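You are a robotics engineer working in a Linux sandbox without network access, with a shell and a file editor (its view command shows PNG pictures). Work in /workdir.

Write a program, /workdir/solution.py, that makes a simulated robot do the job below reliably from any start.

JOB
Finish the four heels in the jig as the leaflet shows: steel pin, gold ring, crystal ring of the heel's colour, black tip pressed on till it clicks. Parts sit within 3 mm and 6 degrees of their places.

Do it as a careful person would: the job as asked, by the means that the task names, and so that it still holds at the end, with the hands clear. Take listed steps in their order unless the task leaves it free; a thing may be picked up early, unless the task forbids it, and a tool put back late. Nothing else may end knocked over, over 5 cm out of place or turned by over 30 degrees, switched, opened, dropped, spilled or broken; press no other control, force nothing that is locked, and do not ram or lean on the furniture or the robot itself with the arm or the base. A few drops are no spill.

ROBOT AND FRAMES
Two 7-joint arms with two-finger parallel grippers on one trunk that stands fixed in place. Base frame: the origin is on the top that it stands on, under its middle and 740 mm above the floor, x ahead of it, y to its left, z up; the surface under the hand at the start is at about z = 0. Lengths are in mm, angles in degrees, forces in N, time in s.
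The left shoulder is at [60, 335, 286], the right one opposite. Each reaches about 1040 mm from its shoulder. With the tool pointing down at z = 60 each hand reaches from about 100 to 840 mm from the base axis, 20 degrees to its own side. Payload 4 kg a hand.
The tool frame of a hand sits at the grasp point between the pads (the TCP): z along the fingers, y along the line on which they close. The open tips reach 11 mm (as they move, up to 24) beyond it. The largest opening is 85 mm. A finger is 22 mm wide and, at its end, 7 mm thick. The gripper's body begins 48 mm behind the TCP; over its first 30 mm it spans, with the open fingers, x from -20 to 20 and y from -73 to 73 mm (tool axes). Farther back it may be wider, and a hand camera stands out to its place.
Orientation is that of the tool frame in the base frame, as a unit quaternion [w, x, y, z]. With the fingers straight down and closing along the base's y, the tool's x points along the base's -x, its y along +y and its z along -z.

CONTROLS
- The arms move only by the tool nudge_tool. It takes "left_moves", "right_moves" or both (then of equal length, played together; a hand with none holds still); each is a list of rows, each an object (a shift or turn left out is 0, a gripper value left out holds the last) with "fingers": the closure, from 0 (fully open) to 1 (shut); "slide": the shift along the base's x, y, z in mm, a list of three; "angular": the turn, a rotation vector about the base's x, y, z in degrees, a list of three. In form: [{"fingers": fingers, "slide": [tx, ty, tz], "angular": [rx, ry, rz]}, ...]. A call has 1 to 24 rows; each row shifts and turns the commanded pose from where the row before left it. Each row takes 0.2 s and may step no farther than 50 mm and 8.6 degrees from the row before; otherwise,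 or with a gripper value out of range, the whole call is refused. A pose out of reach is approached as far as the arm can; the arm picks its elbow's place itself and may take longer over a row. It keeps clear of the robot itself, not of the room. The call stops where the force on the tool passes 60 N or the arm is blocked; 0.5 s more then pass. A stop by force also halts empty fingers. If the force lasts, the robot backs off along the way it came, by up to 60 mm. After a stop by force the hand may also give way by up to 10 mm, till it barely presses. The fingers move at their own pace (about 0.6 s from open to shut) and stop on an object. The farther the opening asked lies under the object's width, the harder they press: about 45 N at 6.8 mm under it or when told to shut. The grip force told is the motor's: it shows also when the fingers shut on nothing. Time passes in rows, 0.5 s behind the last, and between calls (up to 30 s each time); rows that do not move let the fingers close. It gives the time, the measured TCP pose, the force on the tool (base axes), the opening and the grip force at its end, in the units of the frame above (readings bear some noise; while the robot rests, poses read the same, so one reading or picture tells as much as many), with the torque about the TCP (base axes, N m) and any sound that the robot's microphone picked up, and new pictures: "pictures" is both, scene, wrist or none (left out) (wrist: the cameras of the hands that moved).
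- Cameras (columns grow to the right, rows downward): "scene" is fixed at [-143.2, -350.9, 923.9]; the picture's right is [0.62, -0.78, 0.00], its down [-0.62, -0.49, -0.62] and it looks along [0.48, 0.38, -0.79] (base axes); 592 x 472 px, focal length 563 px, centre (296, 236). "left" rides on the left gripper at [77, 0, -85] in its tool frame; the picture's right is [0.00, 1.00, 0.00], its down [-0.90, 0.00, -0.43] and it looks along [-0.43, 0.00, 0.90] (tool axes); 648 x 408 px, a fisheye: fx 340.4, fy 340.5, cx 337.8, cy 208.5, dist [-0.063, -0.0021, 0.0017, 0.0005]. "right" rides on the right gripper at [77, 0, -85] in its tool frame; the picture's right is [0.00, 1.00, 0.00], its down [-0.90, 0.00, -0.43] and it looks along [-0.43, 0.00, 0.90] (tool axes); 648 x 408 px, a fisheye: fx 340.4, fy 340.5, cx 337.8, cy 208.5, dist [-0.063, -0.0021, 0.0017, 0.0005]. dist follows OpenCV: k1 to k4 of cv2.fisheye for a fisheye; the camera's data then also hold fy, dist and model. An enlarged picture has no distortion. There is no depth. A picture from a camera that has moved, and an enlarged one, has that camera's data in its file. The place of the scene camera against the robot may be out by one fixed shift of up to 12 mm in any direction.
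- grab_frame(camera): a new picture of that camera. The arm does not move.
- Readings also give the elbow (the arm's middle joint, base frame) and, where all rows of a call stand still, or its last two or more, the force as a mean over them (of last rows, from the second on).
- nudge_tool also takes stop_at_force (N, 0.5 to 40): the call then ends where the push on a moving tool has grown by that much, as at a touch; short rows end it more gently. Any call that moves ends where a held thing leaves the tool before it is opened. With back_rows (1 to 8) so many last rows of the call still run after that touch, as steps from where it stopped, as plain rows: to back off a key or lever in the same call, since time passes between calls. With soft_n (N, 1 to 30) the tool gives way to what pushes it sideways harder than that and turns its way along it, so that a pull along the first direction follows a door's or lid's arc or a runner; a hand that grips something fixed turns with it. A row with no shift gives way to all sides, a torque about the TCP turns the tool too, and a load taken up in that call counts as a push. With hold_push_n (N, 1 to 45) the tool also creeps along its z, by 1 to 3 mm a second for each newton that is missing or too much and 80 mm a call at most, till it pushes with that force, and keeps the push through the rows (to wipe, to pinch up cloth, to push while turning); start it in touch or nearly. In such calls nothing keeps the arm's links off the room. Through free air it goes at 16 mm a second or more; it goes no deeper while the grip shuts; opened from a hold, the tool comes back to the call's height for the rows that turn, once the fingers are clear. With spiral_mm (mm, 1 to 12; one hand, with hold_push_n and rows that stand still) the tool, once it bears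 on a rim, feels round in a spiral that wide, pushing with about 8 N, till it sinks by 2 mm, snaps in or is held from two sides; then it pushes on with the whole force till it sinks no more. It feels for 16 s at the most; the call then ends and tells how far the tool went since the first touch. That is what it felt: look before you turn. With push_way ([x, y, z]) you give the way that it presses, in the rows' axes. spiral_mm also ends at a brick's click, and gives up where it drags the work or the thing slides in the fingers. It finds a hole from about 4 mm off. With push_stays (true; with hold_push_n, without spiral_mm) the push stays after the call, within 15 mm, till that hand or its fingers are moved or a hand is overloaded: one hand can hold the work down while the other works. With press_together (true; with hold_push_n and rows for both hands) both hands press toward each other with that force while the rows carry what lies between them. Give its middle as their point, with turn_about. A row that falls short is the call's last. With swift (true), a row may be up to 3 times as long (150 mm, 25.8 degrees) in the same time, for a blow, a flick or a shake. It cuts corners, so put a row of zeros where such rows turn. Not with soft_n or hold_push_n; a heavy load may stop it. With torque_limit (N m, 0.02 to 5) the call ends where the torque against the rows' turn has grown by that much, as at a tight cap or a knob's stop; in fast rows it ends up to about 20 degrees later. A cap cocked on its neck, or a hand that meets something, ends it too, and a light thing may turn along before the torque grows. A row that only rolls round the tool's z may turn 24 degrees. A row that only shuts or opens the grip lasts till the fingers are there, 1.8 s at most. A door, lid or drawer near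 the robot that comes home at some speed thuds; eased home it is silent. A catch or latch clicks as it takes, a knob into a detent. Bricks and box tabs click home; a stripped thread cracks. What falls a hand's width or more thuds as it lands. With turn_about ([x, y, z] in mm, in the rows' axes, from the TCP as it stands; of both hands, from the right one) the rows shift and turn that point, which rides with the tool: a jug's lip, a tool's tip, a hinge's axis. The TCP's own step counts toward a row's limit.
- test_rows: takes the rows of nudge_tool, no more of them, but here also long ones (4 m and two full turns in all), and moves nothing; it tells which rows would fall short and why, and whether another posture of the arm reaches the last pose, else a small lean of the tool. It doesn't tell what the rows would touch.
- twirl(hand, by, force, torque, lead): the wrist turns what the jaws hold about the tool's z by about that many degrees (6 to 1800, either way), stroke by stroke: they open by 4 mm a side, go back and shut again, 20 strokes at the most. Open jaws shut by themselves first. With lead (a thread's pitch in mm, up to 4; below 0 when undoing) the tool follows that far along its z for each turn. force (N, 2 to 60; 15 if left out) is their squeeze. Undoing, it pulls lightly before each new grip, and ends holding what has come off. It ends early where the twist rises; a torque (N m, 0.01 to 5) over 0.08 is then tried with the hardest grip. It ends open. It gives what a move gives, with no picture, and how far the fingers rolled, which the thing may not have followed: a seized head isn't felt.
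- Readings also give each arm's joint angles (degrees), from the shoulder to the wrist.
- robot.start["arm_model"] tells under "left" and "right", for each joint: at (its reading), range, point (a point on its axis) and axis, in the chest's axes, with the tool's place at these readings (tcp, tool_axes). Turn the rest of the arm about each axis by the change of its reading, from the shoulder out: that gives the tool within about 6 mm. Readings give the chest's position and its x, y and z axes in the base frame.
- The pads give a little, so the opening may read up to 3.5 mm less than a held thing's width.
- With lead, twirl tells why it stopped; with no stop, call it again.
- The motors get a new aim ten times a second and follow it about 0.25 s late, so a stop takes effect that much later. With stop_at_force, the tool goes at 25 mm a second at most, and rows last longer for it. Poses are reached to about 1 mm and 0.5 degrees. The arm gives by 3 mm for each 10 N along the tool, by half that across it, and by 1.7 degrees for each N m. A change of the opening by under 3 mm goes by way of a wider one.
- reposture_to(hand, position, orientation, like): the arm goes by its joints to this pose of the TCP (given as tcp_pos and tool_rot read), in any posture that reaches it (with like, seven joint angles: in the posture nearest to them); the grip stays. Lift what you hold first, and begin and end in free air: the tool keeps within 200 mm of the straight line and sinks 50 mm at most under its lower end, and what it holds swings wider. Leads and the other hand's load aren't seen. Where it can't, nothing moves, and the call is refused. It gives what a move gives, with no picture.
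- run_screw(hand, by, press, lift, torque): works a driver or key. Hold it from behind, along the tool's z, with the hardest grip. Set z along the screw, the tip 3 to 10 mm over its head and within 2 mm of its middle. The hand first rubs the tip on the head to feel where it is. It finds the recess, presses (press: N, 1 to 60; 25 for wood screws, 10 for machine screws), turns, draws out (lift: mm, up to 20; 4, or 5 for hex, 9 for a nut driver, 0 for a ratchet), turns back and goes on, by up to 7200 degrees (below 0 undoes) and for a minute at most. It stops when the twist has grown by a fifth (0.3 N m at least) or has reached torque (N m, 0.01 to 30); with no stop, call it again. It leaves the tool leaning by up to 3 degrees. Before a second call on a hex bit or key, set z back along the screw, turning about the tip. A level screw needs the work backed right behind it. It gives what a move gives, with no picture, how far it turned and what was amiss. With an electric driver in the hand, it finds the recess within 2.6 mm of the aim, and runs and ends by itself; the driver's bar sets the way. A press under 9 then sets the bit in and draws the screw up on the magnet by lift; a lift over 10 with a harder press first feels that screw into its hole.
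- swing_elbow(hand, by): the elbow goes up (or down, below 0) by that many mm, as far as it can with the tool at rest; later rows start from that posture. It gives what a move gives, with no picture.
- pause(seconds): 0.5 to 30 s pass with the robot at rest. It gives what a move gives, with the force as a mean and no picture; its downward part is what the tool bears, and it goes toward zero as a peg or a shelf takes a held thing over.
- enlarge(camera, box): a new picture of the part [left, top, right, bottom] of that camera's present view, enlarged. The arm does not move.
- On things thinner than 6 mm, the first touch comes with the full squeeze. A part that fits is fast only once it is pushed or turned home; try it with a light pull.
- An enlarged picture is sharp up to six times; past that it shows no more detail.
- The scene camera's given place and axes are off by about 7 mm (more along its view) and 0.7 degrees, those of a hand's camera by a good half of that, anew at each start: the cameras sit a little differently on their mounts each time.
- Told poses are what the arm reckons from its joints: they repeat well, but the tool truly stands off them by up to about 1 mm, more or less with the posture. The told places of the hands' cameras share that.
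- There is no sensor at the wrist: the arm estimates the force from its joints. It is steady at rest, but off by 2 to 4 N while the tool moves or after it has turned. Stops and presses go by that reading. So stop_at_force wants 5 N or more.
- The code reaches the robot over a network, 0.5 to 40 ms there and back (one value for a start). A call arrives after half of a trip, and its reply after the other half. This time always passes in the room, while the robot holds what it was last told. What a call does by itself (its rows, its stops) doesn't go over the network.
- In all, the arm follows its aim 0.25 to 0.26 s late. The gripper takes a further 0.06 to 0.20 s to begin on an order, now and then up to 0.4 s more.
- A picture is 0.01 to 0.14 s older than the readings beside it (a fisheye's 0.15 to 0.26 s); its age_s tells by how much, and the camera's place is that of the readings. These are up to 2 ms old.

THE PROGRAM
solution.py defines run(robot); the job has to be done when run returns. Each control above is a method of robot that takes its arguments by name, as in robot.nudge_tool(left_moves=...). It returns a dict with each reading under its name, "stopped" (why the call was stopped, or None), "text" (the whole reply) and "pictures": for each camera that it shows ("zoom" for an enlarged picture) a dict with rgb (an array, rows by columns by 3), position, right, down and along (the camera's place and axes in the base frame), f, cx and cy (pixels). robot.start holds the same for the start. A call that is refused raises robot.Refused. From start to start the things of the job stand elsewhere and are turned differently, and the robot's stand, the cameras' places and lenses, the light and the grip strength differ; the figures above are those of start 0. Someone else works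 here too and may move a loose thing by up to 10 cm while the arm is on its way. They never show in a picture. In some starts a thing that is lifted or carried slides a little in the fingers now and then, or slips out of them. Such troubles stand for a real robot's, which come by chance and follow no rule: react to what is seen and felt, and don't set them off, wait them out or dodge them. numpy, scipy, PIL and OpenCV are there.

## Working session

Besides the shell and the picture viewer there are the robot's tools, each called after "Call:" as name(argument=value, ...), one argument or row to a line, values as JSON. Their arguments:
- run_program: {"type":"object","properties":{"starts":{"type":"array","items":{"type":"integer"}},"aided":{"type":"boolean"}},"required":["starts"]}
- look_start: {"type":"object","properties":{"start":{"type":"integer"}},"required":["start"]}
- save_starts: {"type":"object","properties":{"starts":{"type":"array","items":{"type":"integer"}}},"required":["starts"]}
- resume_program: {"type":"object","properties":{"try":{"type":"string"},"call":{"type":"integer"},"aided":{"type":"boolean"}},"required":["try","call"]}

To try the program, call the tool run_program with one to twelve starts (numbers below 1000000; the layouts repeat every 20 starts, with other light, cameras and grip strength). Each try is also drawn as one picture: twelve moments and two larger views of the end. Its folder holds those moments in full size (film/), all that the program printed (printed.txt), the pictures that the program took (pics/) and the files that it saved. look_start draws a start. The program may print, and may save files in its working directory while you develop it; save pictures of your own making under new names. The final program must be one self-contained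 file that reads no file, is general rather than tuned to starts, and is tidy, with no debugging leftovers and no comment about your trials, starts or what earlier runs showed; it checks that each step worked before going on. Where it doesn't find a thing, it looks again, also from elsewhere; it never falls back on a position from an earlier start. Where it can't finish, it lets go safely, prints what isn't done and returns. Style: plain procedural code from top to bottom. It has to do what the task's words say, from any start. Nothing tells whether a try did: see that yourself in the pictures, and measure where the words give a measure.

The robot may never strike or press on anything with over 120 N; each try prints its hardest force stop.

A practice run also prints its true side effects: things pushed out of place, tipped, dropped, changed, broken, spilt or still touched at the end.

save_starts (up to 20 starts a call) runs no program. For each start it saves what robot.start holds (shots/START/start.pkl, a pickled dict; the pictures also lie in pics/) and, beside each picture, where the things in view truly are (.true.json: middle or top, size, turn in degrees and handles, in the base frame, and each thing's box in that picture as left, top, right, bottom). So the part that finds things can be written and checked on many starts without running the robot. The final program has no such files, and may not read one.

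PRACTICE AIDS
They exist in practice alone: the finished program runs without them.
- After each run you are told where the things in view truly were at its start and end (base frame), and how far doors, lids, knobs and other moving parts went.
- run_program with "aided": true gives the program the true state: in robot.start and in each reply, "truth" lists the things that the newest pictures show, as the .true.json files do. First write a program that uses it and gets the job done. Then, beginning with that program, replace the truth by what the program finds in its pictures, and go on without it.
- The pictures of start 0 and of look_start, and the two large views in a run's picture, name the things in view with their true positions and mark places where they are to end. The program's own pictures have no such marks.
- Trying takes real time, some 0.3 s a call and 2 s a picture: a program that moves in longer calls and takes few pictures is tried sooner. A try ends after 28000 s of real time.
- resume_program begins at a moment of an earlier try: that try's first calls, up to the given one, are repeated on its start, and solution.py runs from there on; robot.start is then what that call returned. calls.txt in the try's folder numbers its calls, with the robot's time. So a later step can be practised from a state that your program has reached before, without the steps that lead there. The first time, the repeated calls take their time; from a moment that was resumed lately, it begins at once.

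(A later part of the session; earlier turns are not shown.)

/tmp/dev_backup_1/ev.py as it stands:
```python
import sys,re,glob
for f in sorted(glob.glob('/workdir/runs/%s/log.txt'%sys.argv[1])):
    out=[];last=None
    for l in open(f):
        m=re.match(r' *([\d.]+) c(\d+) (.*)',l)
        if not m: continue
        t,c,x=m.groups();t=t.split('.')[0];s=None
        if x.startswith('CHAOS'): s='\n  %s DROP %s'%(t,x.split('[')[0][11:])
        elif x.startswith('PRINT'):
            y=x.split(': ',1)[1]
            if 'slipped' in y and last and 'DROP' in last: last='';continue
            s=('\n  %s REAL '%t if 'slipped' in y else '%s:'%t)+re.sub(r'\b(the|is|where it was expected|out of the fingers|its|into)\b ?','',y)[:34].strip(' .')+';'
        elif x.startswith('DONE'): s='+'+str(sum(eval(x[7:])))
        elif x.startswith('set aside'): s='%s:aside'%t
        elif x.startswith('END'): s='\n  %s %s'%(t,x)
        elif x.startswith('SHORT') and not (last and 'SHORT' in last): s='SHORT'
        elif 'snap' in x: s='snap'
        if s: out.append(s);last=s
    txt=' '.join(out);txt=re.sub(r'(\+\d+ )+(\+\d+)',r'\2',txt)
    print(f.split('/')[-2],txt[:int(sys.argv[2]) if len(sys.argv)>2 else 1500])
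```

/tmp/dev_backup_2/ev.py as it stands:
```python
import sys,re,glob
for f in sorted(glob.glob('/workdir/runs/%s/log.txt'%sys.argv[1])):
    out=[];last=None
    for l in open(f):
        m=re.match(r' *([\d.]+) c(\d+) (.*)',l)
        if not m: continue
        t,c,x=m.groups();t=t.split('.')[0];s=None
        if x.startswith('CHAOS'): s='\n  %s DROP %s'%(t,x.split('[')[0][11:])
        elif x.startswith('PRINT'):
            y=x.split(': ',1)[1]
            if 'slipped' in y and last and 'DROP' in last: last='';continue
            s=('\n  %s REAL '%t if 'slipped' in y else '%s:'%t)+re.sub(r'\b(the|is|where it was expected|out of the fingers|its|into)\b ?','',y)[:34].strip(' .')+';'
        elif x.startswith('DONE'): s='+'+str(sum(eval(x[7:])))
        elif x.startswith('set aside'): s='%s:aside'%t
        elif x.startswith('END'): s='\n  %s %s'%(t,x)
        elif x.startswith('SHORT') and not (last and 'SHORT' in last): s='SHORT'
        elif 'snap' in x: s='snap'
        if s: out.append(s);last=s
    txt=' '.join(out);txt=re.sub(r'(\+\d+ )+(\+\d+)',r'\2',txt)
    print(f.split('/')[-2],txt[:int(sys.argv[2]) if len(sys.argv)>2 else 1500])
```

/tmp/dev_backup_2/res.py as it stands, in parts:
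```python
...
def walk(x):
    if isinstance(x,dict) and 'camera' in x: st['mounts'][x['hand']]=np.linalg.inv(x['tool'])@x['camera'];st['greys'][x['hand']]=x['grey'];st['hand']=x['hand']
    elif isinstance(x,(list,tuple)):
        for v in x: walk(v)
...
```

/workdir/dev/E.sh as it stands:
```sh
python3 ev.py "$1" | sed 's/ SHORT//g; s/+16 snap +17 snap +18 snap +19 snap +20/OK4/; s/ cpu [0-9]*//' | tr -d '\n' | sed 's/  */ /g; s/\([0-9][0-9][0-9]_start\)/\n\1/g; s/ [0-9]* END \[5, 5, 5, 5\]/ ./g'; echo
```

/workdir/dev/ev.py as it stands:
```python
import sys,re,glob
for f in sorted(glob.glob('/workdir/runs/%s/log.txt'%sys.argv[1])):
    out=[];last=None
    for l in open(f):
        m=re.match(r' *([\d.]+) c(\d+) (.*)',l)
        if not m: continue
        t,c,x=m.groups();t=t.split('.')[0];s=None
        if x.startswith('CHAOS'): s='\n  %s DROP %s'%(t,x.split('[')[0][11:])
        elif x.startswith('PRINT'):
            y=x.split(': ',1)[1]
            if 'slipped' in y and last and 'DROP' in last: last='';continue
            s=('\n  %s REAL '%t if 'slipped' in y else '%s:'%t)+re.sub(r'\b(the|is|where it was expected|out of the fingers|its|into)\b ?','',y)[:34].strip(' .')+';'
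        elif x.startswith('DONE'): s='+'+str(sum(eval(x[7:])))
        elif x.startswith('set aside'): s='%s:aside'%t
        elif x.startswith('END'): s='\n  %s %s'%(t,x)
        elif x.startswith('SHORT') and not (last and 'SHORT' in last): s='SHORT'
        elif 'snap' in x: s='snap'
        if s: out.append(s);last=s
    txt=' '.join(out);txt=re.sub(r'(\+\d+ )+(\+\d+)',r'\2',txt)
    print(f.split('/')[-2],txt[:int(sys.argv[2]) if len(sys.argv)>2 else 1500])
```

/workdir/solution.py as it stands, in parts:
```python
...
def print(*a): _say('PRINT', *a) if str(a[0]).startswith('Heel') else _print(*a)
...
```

Call:
run_program(
  starts=[81,82,83,84,85,86,87,88,89,90,91,92],
)

```text
start 81: the program ran to its end; ended at 985 s after 650 calls; force stops 0; side effects: none; picture: runs/024_start81/film.png
truly, at the start (base frame, mm): heel jig middle [545.0, 386.0, 19.0], turned -166.0 degrees; pink heel middle [184.0, 424.0, 33.0], turned 6.0 degrees; steel heel pin middle [480.0, 255.0, 39.0], turned -90.0 degrees; gold ring middle [422.0, 220.0, 13.0], turned -127.0 degrees; pink crystal ring middle [483.0, 52.0, 13.0], turned -113.0 degrees; pink heel middle [342.0, 627.0, 42.0], turned -157.0 degrees; steel heel pin middle [480.0, 215.0, 39.0], turned -90.0 degrees; gold ring middle [328.0, 536.0, 13.0], turned -22.0 degrees; pink crystal ring middle [291.0, 345.0, 13.0], turned 138.0 degrees; purple heel middle [533.0, 743.0, 42.0], turned 90.0 degrees; steel heel pin middle [480.0, 175.0, 39.0], turned -90.0 degrees; gold ring middle [196.0, 347.0, 9.0], turned 88.0 degrees; purple crystal ring middle [225.0, 291.0, 13.0], turned -173.0 degrees; purple heel middle [268.0, 525.0, 42.0], turned -70.0 degrees; steel heel pin middle [480.0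, 135.0, 39.0], turned -90.0 degrees; gold ring middle [320.0, 60.0, 13.0], turned 144.0 degrees
truly, at the end (base frame, mm): heel jig middle [545.0, 386.0, 19.0], turned -166.0 degrees; pink heel middle [651.0, 408.0, 53.0], turned -166.0 degrees; steel heel pin middle [651.0, 406.0, 84.0], turned -88.0 degrees; gold ring middle [582.0, 390.0, 90.0], turned -128.0 degrees; pink crystal ring middle [652.0, 406.0, 98.0], turned -113.0 degrees; pink heel middle [581.0, 391.0, 53.0], turned -165.0 degrees; steel heel pin middle [582.0, 389.0, 84.0], turned -90.0 degrees; gold ring middle [652.0, 406.0, 90.0], turned -32.0 degrees; pink crystal ring middle [582.0, 390.0, 98.0], turned 178.0 degrees; purple heel middle [442.0, 356.0, 54.0], turned -167.0 degrees; steel heel pin middle [512.0, 371.0, 84.0], turned -88.0 degrees; gold ring middle [443.0, 354.0, 90.0], turned 42.0 degrees; purple crystal ring middle [442.0, 354.0, 98.0], turned 105.0 degrees; purple heel middle [512.0, 373.0, 54.0], turned -166.0 degrees; steel heel pin middle [443.0, 354.0, 85.0], turned -86.0 degrees; gold ring middle [512.0, 371.0, 90.0], turned 164.0 degrees

start 82: the program ran to its end; ended at 990 s after 666 calls; force stops 0; side effects: none; picture: runs/024_start82/film.png
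truly, at the start (base frame, mm): heel jig middle [445.0, 270.0, 19.0], turned -90.0 degrees; pink heel middle [237.0, 520.0, 42.0], turned 141.0 degrees; steel heel pin middle [480.0, 55.0, 39.0], turned -90.0 degrees; gold ring middle [549.0, -92.0, 13.0], turned -37.0 degrees; pink crystal ring middle [71.0, 90.0, 4.0], turned 24.0 degrees; pink heel middle [268.0, 384.0, 42.0], turned -151.0 degrees; steel heel pin middle [480.0, 15.0, 39.0], turned -90.0 degrees; gold ring middle [536.0, -4.0, 13.0], turned -56.0 degrees; pink crystal ring middle [115.0, -16.0, 4.0], turned 7.0 degrees; purple heel middle [312.0, 555.0, 42.0], turned 69.0 degrees; steel heel pin middle [480.0, -25.0, 39.0], turned -90.0 degrees; gold ring middle [291.0, 229.0, 13.0], turned 129.0 degrees; purple crystal ring middle [341.0, 203.0, 13.0], turned 89.0 degrees; purple heel middle [551.0, 334.0, 42.0], turned -1.0 degrees; steel heel pin middle [480.0, -65.0, 39.0], turned -90.0 degrees; gold ring middle [423.0, -127.0, 13.0], turned 125.0 degrees
truly, at the end (base frame, mm): heel jig middle [445.0, 270.0, 19.0], turned -90.0 degrees; pink heel middle [449.0, 306.0, 54.0], turned -89.0 degrees; gold ring middle [451.0, 378.0, 90.0], turned -37.0 degrees; pink crystal ring middle [451.0, 306.0, 98.0], turned -106.0 degrees; pink heel middle [449.0, 378.0, 54.0], turned -91.0 degrees; gold ring middle [452.0, 233.0, 90.0], turned -15.0 degrees; pink crystal ring middle [450.0, 377.0, 98.0], turned 87.0 degrees; purple heel middle [449.0, 163.0, 54.0], turned -91.0 degrees; gold ring middle [451.0, 163.0, 90.0], turned 126.0 degrees; purple crystal ring middle [451.0, 163.0, 98.0], turned 83.0 degrees; purple heel middle [450.0, 233.0, 54.0], turned -90.0 degrees; gold ring middle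 [451.0, 307.0, 90.0], turned 124.0 degrees; purple crystal ring middle [453.0, 233.0, 98.0], turned -60.0 degrees; black heel tip middle [451.0, 163.0, 108.0], turned -78.0 degrees; black heel tip middle [452.0, 233.0, 108.0], turned -16.0 degrees; black heel tip middle [451.0, 378.0, 108.0], turned 113.0 degrees

start 83: the program ran to its end; ended at 1145 s after 755 calls; force stops 0; side effects: none; picture: runs/024_start83/film.png
truly, at the start (base frame, mm): heel jig middle [481.0, 506.0, 19.0], turned 103.0 degrees; pink heel middle [209.0, 675.0, 42.0], turned -105.0 degrees; steel heel pin middle [480.0, 255.0, 39.0], turned -90.0 degrees; gold ring middle [284.0, 185.0, 13.0], turned 129.0 degrees; pink crystal ring middle [535.0, 224.0, 13.0], turned -85.0 degrees; pink heel middle [405.0, 808.0, 42.0], turned 35.0 degrees; steel heel pin middle [480.0, 215.0, 39.0], turned -90.0 degrees; gold ring middle [569.0, 306.0, 13.0], turned -71.0 degrees; pink crystal ring middle [367.0, 461.0, 13.0], turned 52.0 degrees; purple heel middle [262.0, 540.0, 42.0], turned -156.0 degrees; steel heel pin middle [480.0, 175.0, 39.0], turned -90.0 degrees; gold ring middle [247.0, 429.0, 13.0], turned 56.0 degrees; purple crystal ring middle [397.0, 234.0, 13.0], turned -84.0 degrees; purple heel middle [503.0, 842.0, 42.0], turned -114.0 degrees; steel heel pin middle [480.0, 135.0, 39.0], turned -90.0 degrees; gold ring middle [371.0, 148.0, 13.0], turned 47.0 degrees
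truly, at the end (base frame, mm): heel jig middle [481.0, 506.0, 19.0], turned 103.0 degrees; steel heel pin middle [501.0, 400.0, 85.0], turned -90.0 degrees; gold ring middle [451.0, 610.0, 90.0], turned 149.0 degrees; pink crystal ring middle [501.0, 400.0, 98.0], turned -75.0 degrees; pink heel middle [485.0, 471.0, 54.0], turned 103.0 degrees; steel heel pin middle [483.0, 470.0, 85.0], turned -83.0 degrees; gold ring middle [482.0, 471.0, 90.0], turned -76.0 degrees; steel heel pin middle [466.0, 540.0, 85.0], turned -62.0 degrees; gold ring middle [501.0, 400.0, 90.0], turned 56.0 degrees; purple crystal ring middle [466.0, 541.0, 98.0], turned -73.0 degrees; purple heel middle [452.0, 610.0, 54.0], turned 103.0 degrees; steel heel pin middle [450.0, 610.0, 85.0], turned -85.0 degrees; gold ring middle [466.0, 540.0, 90.0], turned 68.0 degrees; purple crystal ring middle [451.0, 610.0, 98.0], turned -77.0 degrees; black heel tip middle [466.0, 540.0, 108.0], turned -120.0 degrees; black heel tip middle [450.0, 610.0, 108.0], turned 12.0 degrees

start 84: the program ran to its end; ended at 994 s after 654 calls; force stops 0; side effects: none; picture: runs/024_start84/film.png
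truly, at the start (base frame, mm): heel jig middle [395.0, 320.0, 19.0], turned -90.0 degrees; pink heel middle [136.0, 409.0, 38.0], turned 56.0 degrees; steel heel pin middle [430.0, 105.0, 39.0], turned -90.0 degrees; gold ring middle [511.0, -24.0, 13.0], turned -177.0 degrees; pink crystal ring middle [269.0, 295.0, 13.0], turned -167.0 degrees; pink heel middle [491.0, 365.0, 42.0], turned 138.0 degrees; steel heel pin middle [430.0, 65.0, 39.0], turned -90.0 degrees; gold ring middle [171.0, 333.0, 13.0], turned -62.0 degrees; pink crystal ring middle [247.0, -74.0, 13.0], turned -59.0 degrees; purple heel middle [384.0, 624.0, 42.0], turned 71.0 degrees; steel heel pin middle [430.0, 25.0, 39.0], turned -90.0 degrees; gold ring middle [292.0, 47.0, 13.0], turned -100.0 degrees; purple crystal ring middle [164.0, 124.0, 13.0], turned -110.0 degrees; purple heel middle [233.0, 646.0, 42.0], turned -122.0 degrees; steel heel pin middle [430.0, -15.0, 39.0], turned -90.0 degrees; gold ring middle [296.0, -30.0, 13.0], turned 18.0 degrees
truly, at the end (base frame, mm): heel jig middle [395.0, 320.0, 19.0], turned -90.0 degrees; pink heel middle [399.0, 356.0, 54.0], turned -90.0 degrees; gold ring middle [401.0, 356.0, 90.0], turned -168.0 degrees; pink crystal ring middle [402.0, 429.0, 98.0], turned 162.0 degrees; pink heel middle [400.0, 429.0, 54.0], turned -90.0 degrees; gold ring middle [401.0, 212.0, 90.0], turned -62.0 degrees; pink crystal ring middle [401.0, 356.0, 98.0], turned -8.0 degrees; purple heel middle [399.0, 284.0, 54.0], turned -90.0 degrees; gold ring middle [402.0, 429.0, 90.0], turned -60.0 degrees; purple crystal ring middle [402.0, 284.0, 98.0], turned -100.0 degrees; purple heel middle [399.0, 212.0, 54.0], turned -90.0 degrees; gold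 ring middle [402.0, 284.0, 90.0], turned 36.0 degrees; purple crystal ring middle [402.0, 212.0, 98.0], turned -158.0 degrees; black heel tip middle [401.0, 284.0, 108.0], turned -166.0 degrees; black heel tip middle [401.0, 212.0, 108.0], turned 31.0 degrees; black heel tip middle [402.0, 429.0, 108.0], turned 46.0 degrees

start 85: the program ran to its end; ended at 1059 s after 679 calls; force stops 0; side effects: none; picture: runs/024_start85/film.png
truly, at the start (base frame, mm): heel jig middle [218.0, 395.0, 19.0], turned 89.0 degrees; pink heel middle [425.0, 579.0, 42.0], turned -14.0 degrees; steel heel pin middle [480.0, 55.0, 39.0], turned -90.0 degrees; gold ring middle [455.0, 211.0, 13.0], turned -67.0 degrees; pink crystal ring middle [536.0, 270.0, 13.0], turned 152.0 degrees; pink heel middle [443.0, 421.0, 42.0], turned 88.0 degrees; steel heel pin middle [480.0, 15.0, 39.0], turned -90.0 degrees; gold ring middle [459.0, -146.0, 13.0], turned 84.0 degrees; pink crystal ring middle [336.0, -121.0, 13.0], turned -114.0 degrees; purple heel middle [499.0, 587.0, 42.0], turned -41.0 degrees; steel heel pin middle [480.0, -25.0, 39.0], turned -90.0 degrees; gold ring middle [302.0, 244.0, 13.0], turned 65.0 degrees; purple crystal ring middle [218.0, 121.0, 13.0], turned -95.0 degrees; purple heel middle [332.0, 381.0, 42.0], turned 29.0 degrees; steel heel pin middle [480.0, -65.0, 39.0], turned -90.0 degrees; gold ring middle [361.0, -162.0, 13.0], turned 93.0 degrees
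truly, at the end (base frame, mm): heel jig middle [218.0, 395.0, 19.0], turned 89.0 degrees; pink heel middle [213.0, 360.0, 53.0], turned 89.0 degrees; gold ring middle [211.0, 359.0, 90.0], turned -56.0 degrees; pink crystal ring middle [209.0, 288.0, 98.0], turned -179.0 degrees; pink heel middle [211.0, 287.0, 53.0], turned 88.0 degrees; gold ring middle [212.0, 432.0, 90.0], turned 73.0 degrees; pink crystal ring middle [211.0, 359.0, 98.0], turned -104.0 degrees; purple heel middle [214.0, 432.0, 53.0], turned 90.0 degrees; gold ring middle [209.0, 287.0, 90.0], turned 46.0 degrees; purple crystal ring middle [213.0, 504.0, 98.0], turned -155.0 degrees; purple heel middle [216.0, 504.0, 53.0], turned 89.0 degrees; gold ring middle [213.0, 504.0, 90.0], turned -7.0 degrees; purple crystal ring middle [213.0, 432.0, 98.0], turned -15.0 degrees; black heel tip middle [211.0, 360.0, 108.0], turned -70.0 degrees; black heel tip middle [214.0, 504.0, 108.0], turned -83.0 degrees; black heel tip middle [209.0, 287.0, 108.0], turned -33.0 degrees

start 86: the program ran to its end; ended at 1037 s after 684 calls; force stops 0; side effects: none; picture: runs/024_start86/film.png
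truly, at the start (base frame, mm): heel jig middle [469.0, 165.0, 19.0], turned 104.0 degrees; pink heel middle [354.0, 562.0, 42.0], turned -117.0 degrees; steel heel pin middle [480.0, -45.0, 39.0], turned -90.0 degrees; gold ring middle [189.0, 177.0, 4.0], turned 78.0 degrees; pink crystal ring middle [359.0, 32.0, 13.0], turned 111.0 degrees; pink heel middle [349.0, 169.0, 42.0], turned 88.0 degrees; steel heel pin middle [480.0, -85.0, 39.0], turned -90.0 degrees; gold ring middle [458.0, -240.0, 13.0], turned -6.0 degrees; pink crystal ring middle [285.0, -117.0, 13.0], turned -109.0 degrees; purple heel middle [281.0, 185.0, 42.0], turned 67.0 degrees; steel heel pin middle [480.0, -125.0, 39.0], turned -90.0 degrees; gold ring middle [271.0, -183.0, 13.0], turned -3.0 degrees; purple crystal ring middle [227.0, -48.0, 13.0], turned -62.0 degrees; purple heel middle [254.0, 374.0, 42.0], turned 106.0 degrees; steel heel pin middle [480.0, -165.0, 39.0], turned -90.0 degrees; gold ring middle [234.0, -124.0, 13.0], turned -170.0 degrees
truly, at the end (base frame, mm): heel jig middle [469.0, 165.0, 19.0], turned 104.0 degrees; pink heel middle [474.0, 129.0, 54.0], turned 102.0 degrees; gold ring middle [437.0, 269.0, 90.0], turned -13.0 degrees; pink crystal ring middle [487.0, 60.0, 98.0], turned 111.0 degrees; pink heel middle [490.0, 60.0, 54.0], turned 104.0 degrees; steel heel pin middle [472.0, 129.0, 85.0], turned -89.0 degrees; gold ring middle [454.0, 200.0, 90.0], turned -5.0 degrees; pink crystal ring middle [472.0, 129.0, 98.0], turned -108.0 degrees; purple heel middle [440.0, 270.0, 54.0], turned 105.0 degrees; steel heel pin middle [454.0, 200.0, 85.0], turned -98.0 degrees; gold ring middle [488.0, 60.0, 90.0], turned 24.0 degrees; purple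 crystal ring middle [454.0, 199.0, 98.0], turned -142.0 degrees; purple heel middle [456.0, 200.0, 54.0], turned 104.0 degrees; steel heel pin middle [438.0, 269.0, 85.0], turned -98.0 degrees; gold ring middle [472.0, 129.0, 90.0], turned -160.0 degrees; purple crystal ring middle [437.0, 269.0, 98.0], turned 67.0 degrees

start 87: the program ran to its end; ended at 1017 s after 675 calls; force stops 0; side effects: none; picture: runs/024_start87/film.png
truly, at the start (base frame, mm): heel jig middle [395.0, 120.0, 19.0], turned -90.0 degrees; pink heel middle [472.0, 388.0, 42.0], turned 70.0 degrees; steel heel pin middle [430.0, -95.0, 39.0], turned -90.0 degrees; gold ring middle [178.0, 177.0, 13.0], turned -69.0 degrees; pink crystal ring middle [309.0, 157.0, 13.0], turned -105.0 degrees; pink heel middle [497.0, 172.0, 42.0], turned -82.0 degrees; steel heel pin middle [430.0, -135.0, 39.0], turned -90.0 degrees; gold ring middle [295.0, -82.0, 13.0], turned 88.0 degrees; pink crystal ring middle [489.0, -177.0, 13.0], turned -67.0 degrees; purple heel middle [282.0, 360.0, 42.0], turned 0.0 degrees; steel heel pin middle [430.0, -175.0, 39.0], turned -90.0 degrees; gold ring middle [201.0, -310.0, 13.0], turned -111.0 degrees; purple crystal ring middle [519.0, -69.0, 13.0], turned 121.0 degrees; purple heel middle [253.0, 171.0, 42.0], turned 40.0 degrees; steel heel pin middle [430.0, -215.0, 39.0], turned -90.0 degrees; gold ring middle [135.0, -52.0, 4.0], turned 109.0 degrees
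truly, at the end (base frame, mm): heel jig middle [395.0, 120.0, 19.0], turned -90.0 degrees; pink heel middle [398.0, 228.0, 54.0], turned -90.0 degrees; steel heel pin middle [401.0, 228.0, 85.0], turned -69.0 degrees; gold ring middle [401.0, 156.0, 90.0], turned -68.0 degrees; pink crystal ring middle [400.0, 228.0, 98.0], turned -94.0 degrees; pink heel middle [399.0, 156.0, 54.0], turned -90.0 degrees; steel heel pin middle [401.0, 156.0, 85.0], turned -90.0 degrees; gold ring middle [401.0, 85.0, 90.0], turned 90.0 degrees; pink crystal ring middle [401.0, 156.0, 98.0], turned -28.0 degrees; purple heel middle [399.0, 85.0, 54.0], turned -90.0 degrees; steel heel pin middle [401.0, 85.0, 85.0], turned -90.0 degrees; gold ring middle [401.0, 13.0, 90.0], turned -110.0 degrees; purple crystal ring middle [401.0, 85.0, 98.0], turned 120.0 degrees; purple heel middle [399.0, 13.0, 54.0], turned -90.0 degrees; steel heel pin middle [401.0, 13.0, 85.0], turned -89.0 degrees; gold ring middle [400.0, 228.0, 90.0], turned 42.0 degrees

start 88: the program ran to its end; ended at 1010 s after 686 calls; force stops 0; side effects: none; picture: runs/024_start88/film.png
truly, at the start (base frame, mm): heel jig middle [458.0, 268.0, 19.0], turned -105.0 degrees; pink heel middle [309.0, 420.0, 42.0], turned -158.0 degrees; steel heel pin middle [480.0, 55.0, 39.0], turned -90.0 degrees; gold ring middle [573.0, 113.0, 13.0], turned 117.0 degrees; pink crystal ring middle [235.0, 184.0, 13.0], turned 65.0 degrees; pink heel middle [235.0, 604.0, 42.0], turned 13.0 degrees; steel heel pin middle [480.0, 15.0, 39.0], turned -90.0 degrees; gold ring middle [463.0, -123.0, 13.0], turned -168.0 degrees; pink crystal ring middle [297.0, 151.0, 13.0], turned 151.0 degrees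; purple heel middle [229.0, 348.0, 42.0], turned 11.0 degrees; steel heel pin middle [480.0, -25.0, 39.0], turned -90.0 degrees; gold ring middle [573.0, -5.0, 13.0], turned 40.0 degrees; purple crystal ring middle [224.0, -118.0, 13.0], turned 156.0 degrees; purple heel middle [302.0, 617.0, 42.0], turned 33.0 degrees; steel heel pin middle [480.0, -65.0, 39.0], turned -90.0 degrees; gold ring middle [302.0, -174.0, 13.0], turned -23.0 degrees
truly, at the end (base frame, mm): heel jig middle [458.0, 268.0, 19.0], turned -105.0 degrees; pink heel middle [489.0, 372.0, 54.0], turned -104.0 degrees; gold ring middle [474.0, 301.0, 90.0], turned 118.0 degrees; gold ring middle [490.0, 372.0, 90.0], turned -147.0 degrees; pink crystal ring middle [490.0, 372.0, 98.0], turned 150.0 degrees; purple heel middle [453.0, 232.0, 54.0], turned -105.0 degrees; gold ring middle [436.0, 162.0, 90.0], turned 53.0 degrees; purple crystal ring middle [455.0, 231.0, 98.0], turned 176.0 degrees; purple heel middle [434.0, 163.0, 54.0], turned -106.0 degrees; steel heel pin middle [436.0, 162.0, 85.0], turned -90.0 degrees; gold ring middle [456.0, 231.0, 90.0], turned -23.0 degrees; purple crystal ring middle [436.0, 162.0, 98.0], turned 65.0 degrees; black heel tip middle [473.0, 301.0, 108.0], turned 58.0 degrees; black heel tip middle [491.0, 372.0, 108.0], turned 146.0 degrees; black heel tip middle [436.0, 162.0, 108.0], turned 136.0 degrees; black heel tip middle [455.0, 231.0, 108.0], turned 148.0 degrees

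start 89: the program ran to its end; ended at 1109 s after 720 calls; force stops 0; side effects: none; picture: runs/024_start89/film.png
truly, at the start (base frame, mm): heel jig middle [444.0, 243.0, 19.0], turned 91.0 degrees; pink heel middle [526.0, 298.0, 42.0], turned -101.0 degrees; steel heel pin middle [480.0, 55.0, 39.0], turned -90.0 degrees; gold ring middle [261.0, 299.0, 13.0], turned -119.0 degrees; pink crystal ring middle [239.0, -164.0, 13.0], turned -141.0 degrees; pink heel middle [349.0, 550.0, 42.0], turned 11.0 degrees; steel heel pin middle [480.0, 15.0, 39.0], turned -90.0 degrees; gold ring middle [373.0, -151.0, 13.0], turned -2.0 degrees; pink crystal ring middle [368.0, 220.0, 13.0], turned -128.0 degrees; purple heel middle [518.0, 613.0, 42.0], turned 6.0 degrees; steel heel pin middle [480.0, -25.0, 39.0], turned -90.0 degrees; gold ring middle [232.0, 93.0, 13.0], turned -37.0 degrees; purple crystal ring middle [326.0, 170.0, 13.0], turned 98.0 degrees; purple heel middle [181.0, 411.0, 36.0], turned -47.0 degrees; steel heel pin middle [480.0, -65.0, 39.0], turned -90.0 degrees; gold ring middle [219.0, -95.0, 13.0], turned 45.0 degrees
truly, at the end (base frame, mm): heel jig middle [444.0, 243.0, 19.0], turned 91.0 degrees; pink heel middle [441.0, 135.0, 54.0], turned 92.0 degrees; steel heel pin middle [439.0, 135.0, 85.0], turned -96.0 degrees; gold ring middle [438.0, 207.0, 90.0], turned -115.0 degrees; pink crystal ring middle [438.0, 207.0, 98.0], turned -100.0 degrees; pink heel middle [440.0, 207.0, 54.0], turned 91.0 degrees; steel heel pin middle [438.0, 207.0, 85.0], turned -96.0 degrees; gold ring middle [440.0, 134.0, 90.0], turned -6.0 degrees; pink crystal ring middle [440.0, 135.0, 98.0], turned -127.0 degrees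; purple heel middle [439.0, 351.0, 54.0], turned 91.0 degrees; steel heel pin middle [437.0, 279.0, 85.0], turned -89.0 degrees; gold ring middle [438.0, 351.0, 90.0], turned -97.0 degrees; purple crystal ring middle [438.0, 279.0, 98.0], turned 98.0 degrees; purple heel middle [440.0, 279.0, 54.0], turned 91.0 degrees; steel heel pin middle [437.0, 351.0, 85.0], turned -95.0 degrees; gold ring middle [438.0, 279.0, 90.0], turned 14.0 degrees

start 90: the program ran to its end; ended at 1215 s after 754 calls; force stops 0; side effects: none; picture: runs/024_start90/film.png
truly, at the start (base frame, mm): heel jig middle [445.0, 170.0, 19.0], turned -90.0 degrees; pink heel middle [306.0, 235.0, 42.0], turned -104.0 degrees; steel heel pin middle [480.0, -45.0, 39.0], turned -90.0 degrees; gold ring middle [250.0, 98.0, 13.0], turned 146.0 degrees; pink crystal ring middle [576.0, -128.0, 13.0], turned 19.0 degrees; pink heel middle [252.0, 542.0, 42.0], turned 172.0 degrees; steel heel pin middle [480.0, -85.0, 39.0], turned -90.0 degrees; gold ring middle [348.0, 83.0, 13.0], turned 38.0 degrees; pink crystal ring middle [199.0, 45.0, 9.0], turned 179.0 degrees; purple heel middle [513.0, 501.0, 42.0], turned 145.0 degrees; steel heel pin middle [480.0, -125.0, 39.0], turned -90.0 degrees; gold ring middle [549.0, -193.0, 13.0], turned 101.0 degrees; purple crystal ring middle [288.0, -31.0, 13.0], turned -122.0 degrees; purple heel middle [269.0, 408.0, 42.0], turned -164.0 degrees; steel heel pin middle [480.0, -165.0, 39.0], turned -90.0 degrees; gold ring middle [193.0, -85.0, 4.0], turned 19.0 degrees
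truly, at the end (base frame, mm): heel jig middle [445.0, 170.0, 19.0], turned -90.0 degrees; pink heel middle [449.0, 278.0, 54.0], turned -90.0 degrees; gold ring middle [451.0, 62.0, 90.0], turned 113.0 degrees; pink crystal ring middle [451.0, 279.0, 98.0], turned 49.0 degrees; pink heel middle [449.0, 206.0, 54.0], turned -89.0 degrees; gold ring middle [451.0, 134.0, 90.0], turned 38.0 degrees; pink crystal ring middle [451.0, 206.0, 98.0], turned 120.0 degrees; purple heel middle [449.0, 62.0, 54.0], turned -90.0 degrees; steel heel pin middle [451.0, 134.0, 85.0], turned -92.0 degrees; gold ring middle [452.0, 279.0, 90.0], turned 70.0 degrees; purple crystal ring middle [451.0, 134.0, 98.0], turned -127.0 degrees; purple heel middle [449.0, 134.0, 54.0], turned -90.0 degrees; steel heel pin middle [451.0, 62.0, 85.0], turned -83.0 degrees; gold ring middle [451.0, 205.0, 90.0], turned 22.0 degrees; purple crystal ring middle [451.0, 62.0, 98.0], turned -179.0 degrees; black heel tip middle [451.0, 206.0, 108.0], turned -152.0 degrees

start 91: the program ran to its end; ended at 1092 s after 721 calls; force stops 0; side effects: none; picture: runs/024_start91/film.png
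truly, at the start (base frame, mm): heel jig middle [445.0, 170.0, 19.0], turned -90.0 degrees; pink heel middle [246.0, 246.0, 42.0], turned 96.0 degrees; steel heel pin middle [480.0, -45.0, 39.0], turned -90.0 degrees; gold ring middle [362.0, 81.0, 13.0], turned -179.0 degrees; pink crystal ring middle [288.0, 139.0, 13.0], turned 168.0 degrees; pink heel middle [511.0, 534.0, 42.0], turned 156.0 degrees; steel heel pin middle [480.0, -85.0, 39.0], turned -90.0 degrees; gold ring middle [535.0, -166.0, 13.0], turned -102.0 degrees; pink crystal ring middle [543.0, 104.0, 13.0], turned 79.0 degrees; purple heel middle [345.0, 521.0, 42.0], turned 86.0 degrees; steel heel pin middle [480.0, -125.0, 39.0], turned -90.0 degrees; gold ring middle [191.0, -130.0, 4.0], turned 98.0 degrees; purple crystal ring middle [217.0, 55.0, 13.0], turned 164.0 degrees; purple heel middle [253.0, 328.0, 42.0], turned 23.0 degrees; steel heel pin middle [480.0, -165.0, 39.0], turned -90.0 degrees; gold ring middle [208.0, -191.0, 13.0], turned -126.0 degrees
truly, at the end (base frame, mm): heel jig middle [445.0, 170.0, 19.0], turned -90.0 degrees; pink heel middle [449.0, 207.0, 54.0], turned -90.0 degrees; steel heel pin middle [452.0, 278.0, 85.0], turned -93.0 degrees; gold ring middle [450.0, 62.0, 90.0], turned -175.0 degrees; pink crystal ring middle [452.0, 278.0, 98.0], turned 172.0 degrees; pink heel middle [450.0, 278.0, 54.0], turned -90.0 degrees; steel heel pin middle [451.0, 207.0, 85.0], turned -89.0 degrees; gold ring middle [452.0, 278.0, 90.0], turned -63.0 degrees; pink crystal ring middle [451.0, 207.0, 98.0], turned 79.0 degrees; purple heel middle [449.0, 62.0, 54.0], turned -89.0 degrees; steel heel pin middle [452.0, 134.0, 85.0], turned -85.0 degrees; gold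 ring middle [452.0, 134.0, 90.0], turned 99.0 degrees; purple crystal ring middle [450.0, 62.0, 98.0], turned 161.0 degrees; purple heel middle [450.0, 134.0, 54.0], turned -90.0 degrees; steel heel pin middle [450.0, 62.0, 85.0], turned -91.0 degrees; gold ring middle [451.0, 206.0, 90.0], turned -76.0 degrees

start 92: the program ran to its end; ended at 946 s after 643 calls; force stops 0; side effects: none; picture: runs/024_start92/film.png
truly, at the start (base frame, mm): heel jig middle [395.0, 220.0, 19.0], turned -90.0 degrees; pink heel middle [176.0, 289.0, 42.0], turned -158.0 degrees; steel heel pin middle [430.0, 5.0, 39.0], turned -90.0 degrees; gold ring middle [321.0, -208.0, 13.0], turned 78.0 degrees; pink crystal ring middle [222.0, 182.0, 13.0], turned -89.0 degrees; pink heel middle [335.0, 472.0, 42.0], turned -61.0 degrees; steel heel pin middle [430.0, -35.0, 39.0], turned -90.0 degrees; gold ring middle [367.0, -176.0, 13.0], turned -163.0 degrees; pink crystal ring middle [410.0, -199.0, 13.0], turned -52.0 degrees; purple heel middle [307.0, 267.0, 42.0], turned 26.0 degrees; steel heel pin middle [430.0, -75.0, 39.0], turned -90.0 degrees; gold ring middle [274.0, -130.0, 13.0], turned 58.0 degrees; purple crystal ring middle [345.0, -140.0, 13.0], turned 77.0 degrees; purple heel middle [232.0, 368.0, 42.0], turned -116.0 degrees; steel heel pin middle [430.0, -115.0, 39.0], turned -90.0 degrees; gold ring middle [161.0, 18.0, 13.0], turned 63.0 degrees
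truly, at the end (base frame, mm): heel jig middle [395.0, 220.0, 19.0], turned -90.0 degrees; pink heel middle [399.0, 257.0, 54.0], turned -90.0 degrees; gold ring middle [401.0, 257.0, 90.0], turned 17.0 degrees; pink crystal ring middle [401.0, 257.0, 98.0], turned -99.0 degrees; pink heel middle [400.0, 328.0, 54.0], turned -90.0 degrees; gold ring middle [401.0, 184.0, 90.0], turned -163.0 degrees; pink crystal ring middle [402.0, 328.0, 98.0], turned -73.0 degrees; purple heel middle [399.0, 113.0, 54.0], turned -90.0 degrees; gold ring middle [402.0, 328.0, 90.0], turned -3.0 degrees; purple crystal ring middle [401.0, 113.0, 98.0], turned 87.0 degrees; purple heel middle [400.0, 184.0, 54.0], turned -90.0 degrees; steel heel pin middle [401.0, 113.0, 85.0], turned -90.0 degrees; gold ring middle [401.0, 113.0, 90.0], turned 63.0 degrees; purple crystal ring middle [401.0, 184.0, 98.0], turned -68.0 degrees; black heel tip middle [401.0, 113.0, 108.0], turned -70.0 degrees; black heel tip middle [402.0, 184.0, 108.0], turned 104.0 degrees
```

```bash
cd /workdir/dev; bash E.sh '024_*'; cat ../runs/024_*/printed.txt
```

```text
024_start81 OK4 .
024_start82 OK4 .
024_start83 121 REAL pink heel slipped; 243:aside +13 OK4 .
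024_start84 OK4 .
024_start85 +2 187:no purple heel shows; +5 +9 +15 OK4 .
024_start86 +2 OK4 .
024_start87 OK4 .
024_start88 OK4 .
024_start89 +8 542:fingers missed gold ring; OK4 .
024_start90 +7 494 REAL steel pin slipped; OK4 .
024_start91 +3 286:no purple heel shows; OK4 .
024_start92 +12 OK4 .
```

```bash
cd /workdir/dev; python3 build.py final; wc ../solution.py; cat build.py; sed -n 1,330p ../solution.py
```

```text
 1803 11757 89013 ../solution.py
import sys,os
D='/workdir/dev/'
R=lambda n:open(D+n).read() if os.path.exists(D+n) else ''
src=R('p1_fit.py').replace('#SHAPES\n',R('p1_shapes.py'))+R('p2_see.py')+R('p3_move.py')+R('p4_task.py')
open(D+'sol.py','w').write(src)
if len(sys.argv)>1:
    open('/workdir/solution.py','w').write(src+''.join(R(n) for n in sys.argv[1:] if n!='final'))
"""Finish four heels in their jig: heel, steel pin, gold ring, crystal ring, black tip.

Every part is found by its colour, measured by fitting its outline to enlarged hand camera
pictures, measured again in the fingers and set into its place with a force stop.
Poses are 4 x 4 matrices in the base frame, lengths are in mm and angles in degrees.
"""
from contextlib import suppress
from itertools import product

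import cv2
import numpy as np
from scipy.ndimage import gaussian_filter1d
from scipy.spatial.transform import Rotation

# ---------------------------------------------------------------- poses

UP = np.array([0.0, 0.0, 1.0])


def frame(position=(0, 0, 0), turn=(0, 0, 0)):
    pose = np.eye(4)
    pose[:3, :3] = Rotation.from_rotvec(np.array(turn, float), degrees=True).as_matrix()
    pose[:3, 3] = position
    return pose


def placed(pose, position):
    """The orientation of pose at another position."""
    result = pose.copy()
    result[:3, 3] = position
    return result


def shifted(pose, shift):
    return placed(pose, pose[:3, 3] + shift)


def inverse(pose):
    return np.linalg.inv(pose)


def apply(pose, points):
    return np.asarray(points, float) @ pose[:3, :3].T + pose[:3, 3]


def length(vectors):
    return np.linalg.norm(vectors, axis=-1)


def unit(vectors):
    return vectors / (length(vectors)[..., None] + 1e-12)


def angle(a, b):
    return np.degrees(np.arctan2(length(np.cross(a, b)), np.sum(a * b, axis=-1)))


def heading(degrees):
    return np.array([np.cos(np.radians(degrees)), np.sin(np.radians(degrees)), 0.0])


def turn_between(start, end):
    return Rotation.from_matrix(end[:3, :3] @ start[:3, :3].T).as_rotvec(degrees=True)


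def swing(a, b):
    """The shortest turn that takes the direction a to the direction b."""
    axis = np.cross(a, b)
    if length(axis) < 1e-9:
        axis = np.cross(a, [0.6, 0.8, 0.01])
    return unit(axis) * angle(a, b)


def pointed(pose, axis):
    """The pose, turned the shortest way till its z points along axis."""
    return placed(frame(turn=swing(pose[:3, 2], axis)) @ pose, pose[:3, 3])


# ---------------------------------------------------------------- shapes
# A shape is an array of short edges: middle, run, the normals of the two faces that meet
# there, and in the last row whether the edge also shows when both faces are in view.

def drawn(corners, normal=UP, closed=True, step=1.5):
    """The edges of a polygon that lies on a face."""
    corners = np.array(corners, float)
    ends = np.roll(corners, -1, axis=0) if closed else corners[1:]
    edges = []
    for a, b in zip(corners, ends):
        count = max(1, round(length(b - a) / step))
        for k in range(count):
            edges.append([a + (b - a) * (k + 0.5) / count, (b - a) / count, normal, normal, (1, 0, 0)])
    return np.array(edges, float)


def circle(radius, z, count=48):
    turns = np.arange(count) * 2 * np.pi / count
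    return np.column_stack([radius * np.cos(turns), radius * np.sin(turns), np.full(count, float(z))])


def rectangle(x, y, half_x, half_y, z):
    return [(x + i * half_x, y + j * half_y, z) for i, j in ((-1, -1), (1, -1), (1, 1), (-1, 1))]


def lofted(sections, sharp=()):
    """The edges of a solid through cross-sections along z; those listed in sharp are creases."""
    grid = np.array(sections)
    after = np.roll(grid, -1, axis=1)
    sides = unit(np.cross(after[1:] - grid[:-1], grid[1:] - after[:-1]))
    cap = np.broadcast_to(UP, (1,) + grid.shape[1:])
    faces = np.concatenate([-cap, sides, cap])
    crease = np.zeros(grid.shape)
    crease[list(sharp)] = 1
    around = np.stack([(grid + after) / 2, after - grid, faces[:-1], faces[1:], crease], axis=2)
    along = np.stack([(grid[1:] + grid[:-1]) / 2, grid[1:] - grid[:-1], sides,
                      np.roll(sides, 1, axis=1), 0 * sides], axis=2)
    return np.concatenate([around.reshape(-1, 5, 3), along.reshape(-1, 5, 3)])


def lathed(profile, sharp=(), count=48):
    return lofted([circle(radius, z, count) for radius, z in profile], sharp)


def flare(z):
    """How far a heel's cross-section at height z has gone from its round stem to its D."""
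    return np.clip(1 - (z - 10) / 33, 0, 1) ** 1.95


def heel_shape(lowest):
    """A heel from the height lowest up; its origin is under the bore, its flat side toward +y."""
    arc = [(20 * np.cos(a), 20 * np.sin(a) - 1.6) for a in np.linspace(np.pi, 2 * np.pi, 25)]
    side = [(20, y) for y in np.linspace(-1.6, 15.7, 7)[1:]]
    flat = [(x, 18.2) for x in np.linspace(17.8, -17.8, 13)]
    foot = np.array(arc + side + flat + [(-x, y) for x, y in side[::-1]])
    stem = 8.8 * unit(foot)
    sections = [np.column_stack([stem + (foot - stem) * flare(z), np.full(len(foot), z)])
                for z in np.arange(lowest, 66, 2.5)]

    def inside(points):
        z = points[..., 2]
        return (z > 0) & (z < 64.7) & (length(points[..., :2]) < 8.3 + 9 * flare(z))

    edges = lofted(sections, [0, -1])[len(foot) if lowest else 0:]
    return {"edges": np.concatenate([edges, drawn(circle(3.35, 65, 24))]), "inside": inside, "fine": 0.4}


def only(shape, keep):
    """A shape with those edges alone whose height passes a test."""
    return dict(shape, edges=shape["edges"][keep(shape["edges"][:, 0, 2])])


def ring_shape(radius):
    body = lathed([(radius, z) for z in np.linspace(0, 8, 5)], (0, 4))
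    bores = [drawn(circle(3.42, 8, 24)), drawn(circle(3.42, 0, 24), -UP)]
    return {"edges": np.concatenate([body, *bores]), "fine": 0.22}


def tip_shape():
    wall = [(8.8, z) for z in np.linspace(0, 10.7, 7)]
    rounding = [(7.5 + 1.3 * np.cos(a), 10.7 + 1.3 * np.sin(a)) for a in np.radians([30, 60, 90])]
    return {"edges": lathed(wall + rounding), "fine": 0.3}


def pin_shape(lowest):
    """A pin from the height lowest up."""
    end = [(2.1, 0), (2.7, 0.55), (3, 1.5)]
    profile = end + [(3, z) for z in np.linspace(3.5, 43.5, 21)] + [(r, 47 - z) for r, z in end[::-1]]
    edges = lathed([(r, z) for r, z in profile if z >= lowest], (0, -1), 24)
    return {"edges": edges[24 if lowest else 0:], "fine": 0.22}


def stack_shape(count):
    """A heel's stem with the first parts of its stack; count includes the heel."""
    heel = heel_shape(20)
    edges, tops = [heel["edges"]], [(0, 0)]
    for part in (PIN, GOLD, CRYSTAL, TIP)[:count - 1]:
        edges.append(part["shape"]["edges"].copy())
        edges[-1][:, 0, 2] += part["rest"]
        tops.append((min(part["radius"], 8.8) - 0.2, part["rest"] + part["height"] - 0.5))

    def inside(points):
        off, z = length(points[..., :2]), points[..., 2]
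        return heel["inside"](points) | np.any([(off < radius) & (z < top) for radius, top in tops], axis=0)

    return {"edges": np.concatenate(edges), "inside": inside, "fine": 0.6}


def top_shape(count):
    """What the last part adds to a stack."""
    part = (HEEL, PIN, GOLD, CRYSTAL, TIP)[count - 1]
    edges = part["shape"]["edges"].copy()
    edges[:, 0, 2] += part["rest"]
    return dict(STACKS[count], edges=edges[edges[:, 0, 2] > (50, 68, 67, 75, 83)[count - 1]], fine=0.3)


def jig_shape():
    """The labels and the pockets' rims; the origin is on top of the plate, in its middle."""
    edges = []
    for x in POCKETS:
        edges.append(drawn(rectangle(x, LABEL_Y, 20.05, 5.55, 0.3), step=2.5))
        for radius in (21.2, 25.5):
            arc = [(x + radius * np.cos(a), 4 + radius * np.sin(a), 7.6) for a in np.linspace(np.pi, 2 * np.pi, 9)]
            edges.append(drawn(arc + [(x + radius, 4 + radius, 7.6), (x - radius, 4 + radius, 7.6)], step=4))
    return {"edges": np.concatenate(edges), "fine": 0.6}


def pad_shape():
    """The straight edges of the wide open finger pads, in the tool frame."""
    lines = np.array([[(-11, 42.65, -25), (-11, 42.65, 5)], [(11, 44.07, -25), (11, 44.07, 5)],
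                      [(11, 49.2, -25), (11, 49.2, -4)], [(-5, 42.65, 10.85), (5, 42.65, 10.85)],
                      [(11, 44, -26.65), (11, 49, -26.65)], [(-11, 43, -26.6), (-11, 45.5, -26.6)],
                      [(10.3, 43.5, 8.5), (10.3, 49, 8.5)]])
    edges = [drawn(line * (1, side, 1), (1, 0, -1), False, 1) for side in (1, -1) for line in lines]
    return {"edges": np.concatenate(edges), "fine": 0.15}


def stand_in(name, height, width, leeway):
    """A part that lies badly, seen as an upright thing that is only gripped to be put elsewhere.

    leeway is the sine of the angle by which the fingers may close off its y.
    """
    return {"of": name, "height": height, "radius": max(height, width) / 2, "width": width, "leeway": leeway,
            "grip": height / 2, "span": height / 2, "depth": height / 2, "bare": 0, "tilts": (90,)}


POCKETS = (-108, -36, 36, 108)
LABEL_Y = -35
BORE_Y = 6
MAT_TOP = 9
JIG = jig_shape()
PADS = pad_shape()
PIN_IN_BLOCK = pin_shape(20)
PIN_HEAD = pin_shape(41)

# A part's origin is at the foot of its axis. grip: the height at which it is held; depth: how far
# the finger tips go past that; bare: the height that the pads must stay above to set it in;
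# rest: its height over the heel's foot; travel: how far it slides on; tilts, ways: how it may lie.
HEEL = {"shape": heel_shape(0), "height": 65, "radius": 24, "width": 17.6, "grip": 55, "span": 9,
        "depth": 10, "bare": 14, "rest": 0, "travel": 8, "tilts": (16, 100), "ways": 12}
PIN = {"shape": pin_shape(0), "height": 47, "radius": 3, "width": 6, "grip": 36, "span": 9,
       "depth": 12, "bare": 14, "rest": 40.5, "travel": 24.5, "tilts": (90,), "ways": 7}
GOLD = {"shape": ring_shape(9.2), "height": 8, "radius": 9.2, "width": 18.4, "grip": 4, "span": 4,
        "depth": 3, "bare": -4.5, "rest": 65, "travel": 22.5, "tilts": (22, 45, 68, 90), "ways": 24}
CRYSTAL = {"shape": ring_shape(8.8), "height": 8, "radius": 9.8, "width": 19.6, "grip": 4, "span": 4,
           "depth": 3, "bare": -4.5, "rest": 73, "travel": 14.5, "tilts": (22, 45, 68, 90), "ways": 24}
TIP = {"shape": tip_shape(), "height": 12, "radius": 8.8, "width": 17.6, "grip": 6.5, "span": 4.5,
       "depth": 3.5, "bare": 0.5, "rest": 81, "travel": 6.5, "tilts": (22, 45, 68, 90), "ways": 24}
SMALL_PARTS = {"gold ring": GOLD, "pink crystal ring": CRYSTAL, "purple crystal ring": CRYSTAL, "black tip": TIP}
PARTS = {"pink heel": HEEL, "purple heel": HEEL, "steel pin": PIN} | SMALL_PARTS
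PARTS |= {"lying " + name: stand_in(name, part["width"], part["height"], 0.3)
          for name, part in PARTS.items() if part is not HEEL}
PARTS |= {"tilted " + name: stand_in(name, 10, part["width"] + 1, 1.1) for name, part in SMALL_PARTS.items()}
STEPS = ("{} heel", "steel pin", "gold ring", "{} crystal ring", "black tip")
PIN_ENDS = only(PIN["shape"], lambda z: abs(z - 23.5) > 19)
HEEL_FOOT = only(HEEL["shape"], lambda z: z < 22)
STACKS = {count: stack_shape(count) for count in range(1, 6)}
TOPS = {count: top_shape(count) for count in range(1, 6)}


def colour_of(name):
    """The colour of a part; steel may mirror any."""
    return name.split()[0].replace("steel", "any")


def middle_of(name, pose):
    return apply(pose, UP * PARTS[name]["height"] / 2)


def upended(name, pose):
    return pose @ frame(UP * PARTS[name]["height"], (0, 180, 0))


# ---------------------------------------------------------------- cameras

def project(view, points):
    local = (np.asarray(points, float) - view["camera"][:3, 3]) @ view["camera"][:3, :3]
    if view["dist"] is None:
        flat = local[..., :2] / np.maximum(local[..., 2:], 1e-3)
    else:
        off = np.arctan2(length(local[..., :2]), local[..., 2])
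        bent = off * np.polyval([*view["dist"][::-1], 1], np.minimum(off, 1.5) ** 2)
        flat = unit(local[..., :2]) * bent[..., None]
    return flat * view["f"] + view["centre"]


def rays(view, pixels):
    flat = (np.asarray(pixels, float) - view["centre"]) / view["f"]
    bent = length(flat)
    off = np.arctan(bent)
    if view["dist"] is not None:
        for _ in range(8):
            off = bent / np.polyval([*view["dist"][::-1], 1], off ** 2)
    local = np.concatenate([unit(flat) * np.sin(off)[..., None], np.cos(off)[..., None]], axis=-1)
    return local @ view["camera"][:3, :3].T


def on_level(view, pixels, z):
    """Where the rays through the pixels meet the height z."""
    way, eye = rays(view, pixels), view["camera"][:3, 3]
    return eye + way * ((z - eye[2]) / np.minimum(way[..., 2], -1e-3))[..., None]


def pixels_per_mm(view, points):
    away = np.asarray(points, float) - view["camera"][:3, 3]
    depth = away @ view["camera"][:3, 2] if view["dist"] is None else length(away)
    return view["f"] / np.maximum(depth, 1)


def crossing(views, pixels, near, pull=1e-4):
    """The point nearest to one ray of each view, drawn lightly toward near."""
    matrix, target = pull * np.eye(3), pull * np.asarray(near, float)
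    for view, pixel in zip(views, pixels):
        way = rays(view, pixel)
        across = np.eye(3) - np.outer(way, way)
        matrix, target = matrix + across, target + across @ view["camera"][:3, 3]
    return np.linalg.solve(matrix, target)


def sample(image, pixels):
    pixels = np.asarray(pixels, np.float32)
    grid = pixels.reshape(len(pixels), -1, 2)
    values = cv2.remap(image, grid, None, cv2.INTER_LINEAR, borderMode=cv2.BORDER_REPLICATE)
    return values.reshape(pixels.shape[:-1] + image.shape[2:])


def finger_reach(opening):
    """How far the finger tips stand beyond the TCP."""
    return np.interp(opening, [0, 18, 35, 50, 70, 85], [24, 24, 23, 21, 16.5, 11])


def in_sight(view, points):
```

```bash
cd /workdir; grep -nE "open\(|pickle|truth|debug|TODO|trial|layout|imwrite|\.save|import |print\(|^class |_say|_LOG" solution.py; echo ---; grep -nE "^\s*#" solution.py | cut -c1-130; echo ---; awk 'length>120' solution.py | wc -l; python3 -m pyflakes solution.py 2>&1 | head; python3 -c "
import ast,sys
t=ast.parse(open('solution.py').read())
names=[n.name for n in t.body if isinstance(n,ast.FunctionDef)]
used={n.id for n in ast.walk(t) if isinstance(n,ast.Name) and isinstance(n.ctx,ast.Load)}
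print('unused',[n for n in names if n not in used], 'dups',[n for n in set(names) if names.count(n)>1])
import solution; print('imports ok')"; rm -rf __pycache__
```

```text
7:from contextlib import suppress
8:from itertools import product
10:import cv2
11:import numpy as np
12:from scipy.ndimage import gaussian_filter1d
13:from scipy.spatial.transform import Rotation
794:class Trouble(Exception):
1792:            print(f"Heel {place + 1}, step {step + 1}: {trouble}.")
1800:            print(f"On clearing the hands: {trouble}.")
1803:            print(f"Not done: heel {place + 1} lacks", ", ".join(step.format("").strip() for step in STEPS[count:]))
---
15:# ---------------------------------------------------------------- poses
79:# ---------------------------------------------------------------- shapes
80:# A shape is an array of short edges: middle, run, the normals of the two faces that meet
81:# there, and in the last row whether the edge also shows when both faces are in view.
234:# A part's origin is at the foot of its axis. grip: the height at which it is held; depth: how far
235:# the finger tips go past that; bare: the height that the pads must stay above to set it in;
236:# rest: its height over the heel's foot; travel: how far it slides on; tilts, ways: how it may lie.
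272:# ---------------------------------------------------------------- cameras
347:# ---------------------------------------------------------------- fitting outlines
485:# ---------------------------------------------------------------- what lies on the table
757:        # Before any pin has been touched, what looks like a loose one is hardly worth a visit.
783:# ---------------------------------------------------------------- reach and room
993:# ---------------------------------------------------------------- moving
1152:# ---------------------------------------------------------------- taking pictures
1230:# ---------------------------------------------------------------- measuring
1351:            # Seen end on, a part's two rims fall together, so that such a pose fits too easily.
1386:# ---------------------------------------------------------------- looking round
1455:# ---------------------------------------------------------------- picking up
1651:# ---------------------------------------------------------------- putting down
1753:# ---------------------------------------------------------------- the job
---
0
python3.13: No module named pyflakes
unused [] dups []
imports ok
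```

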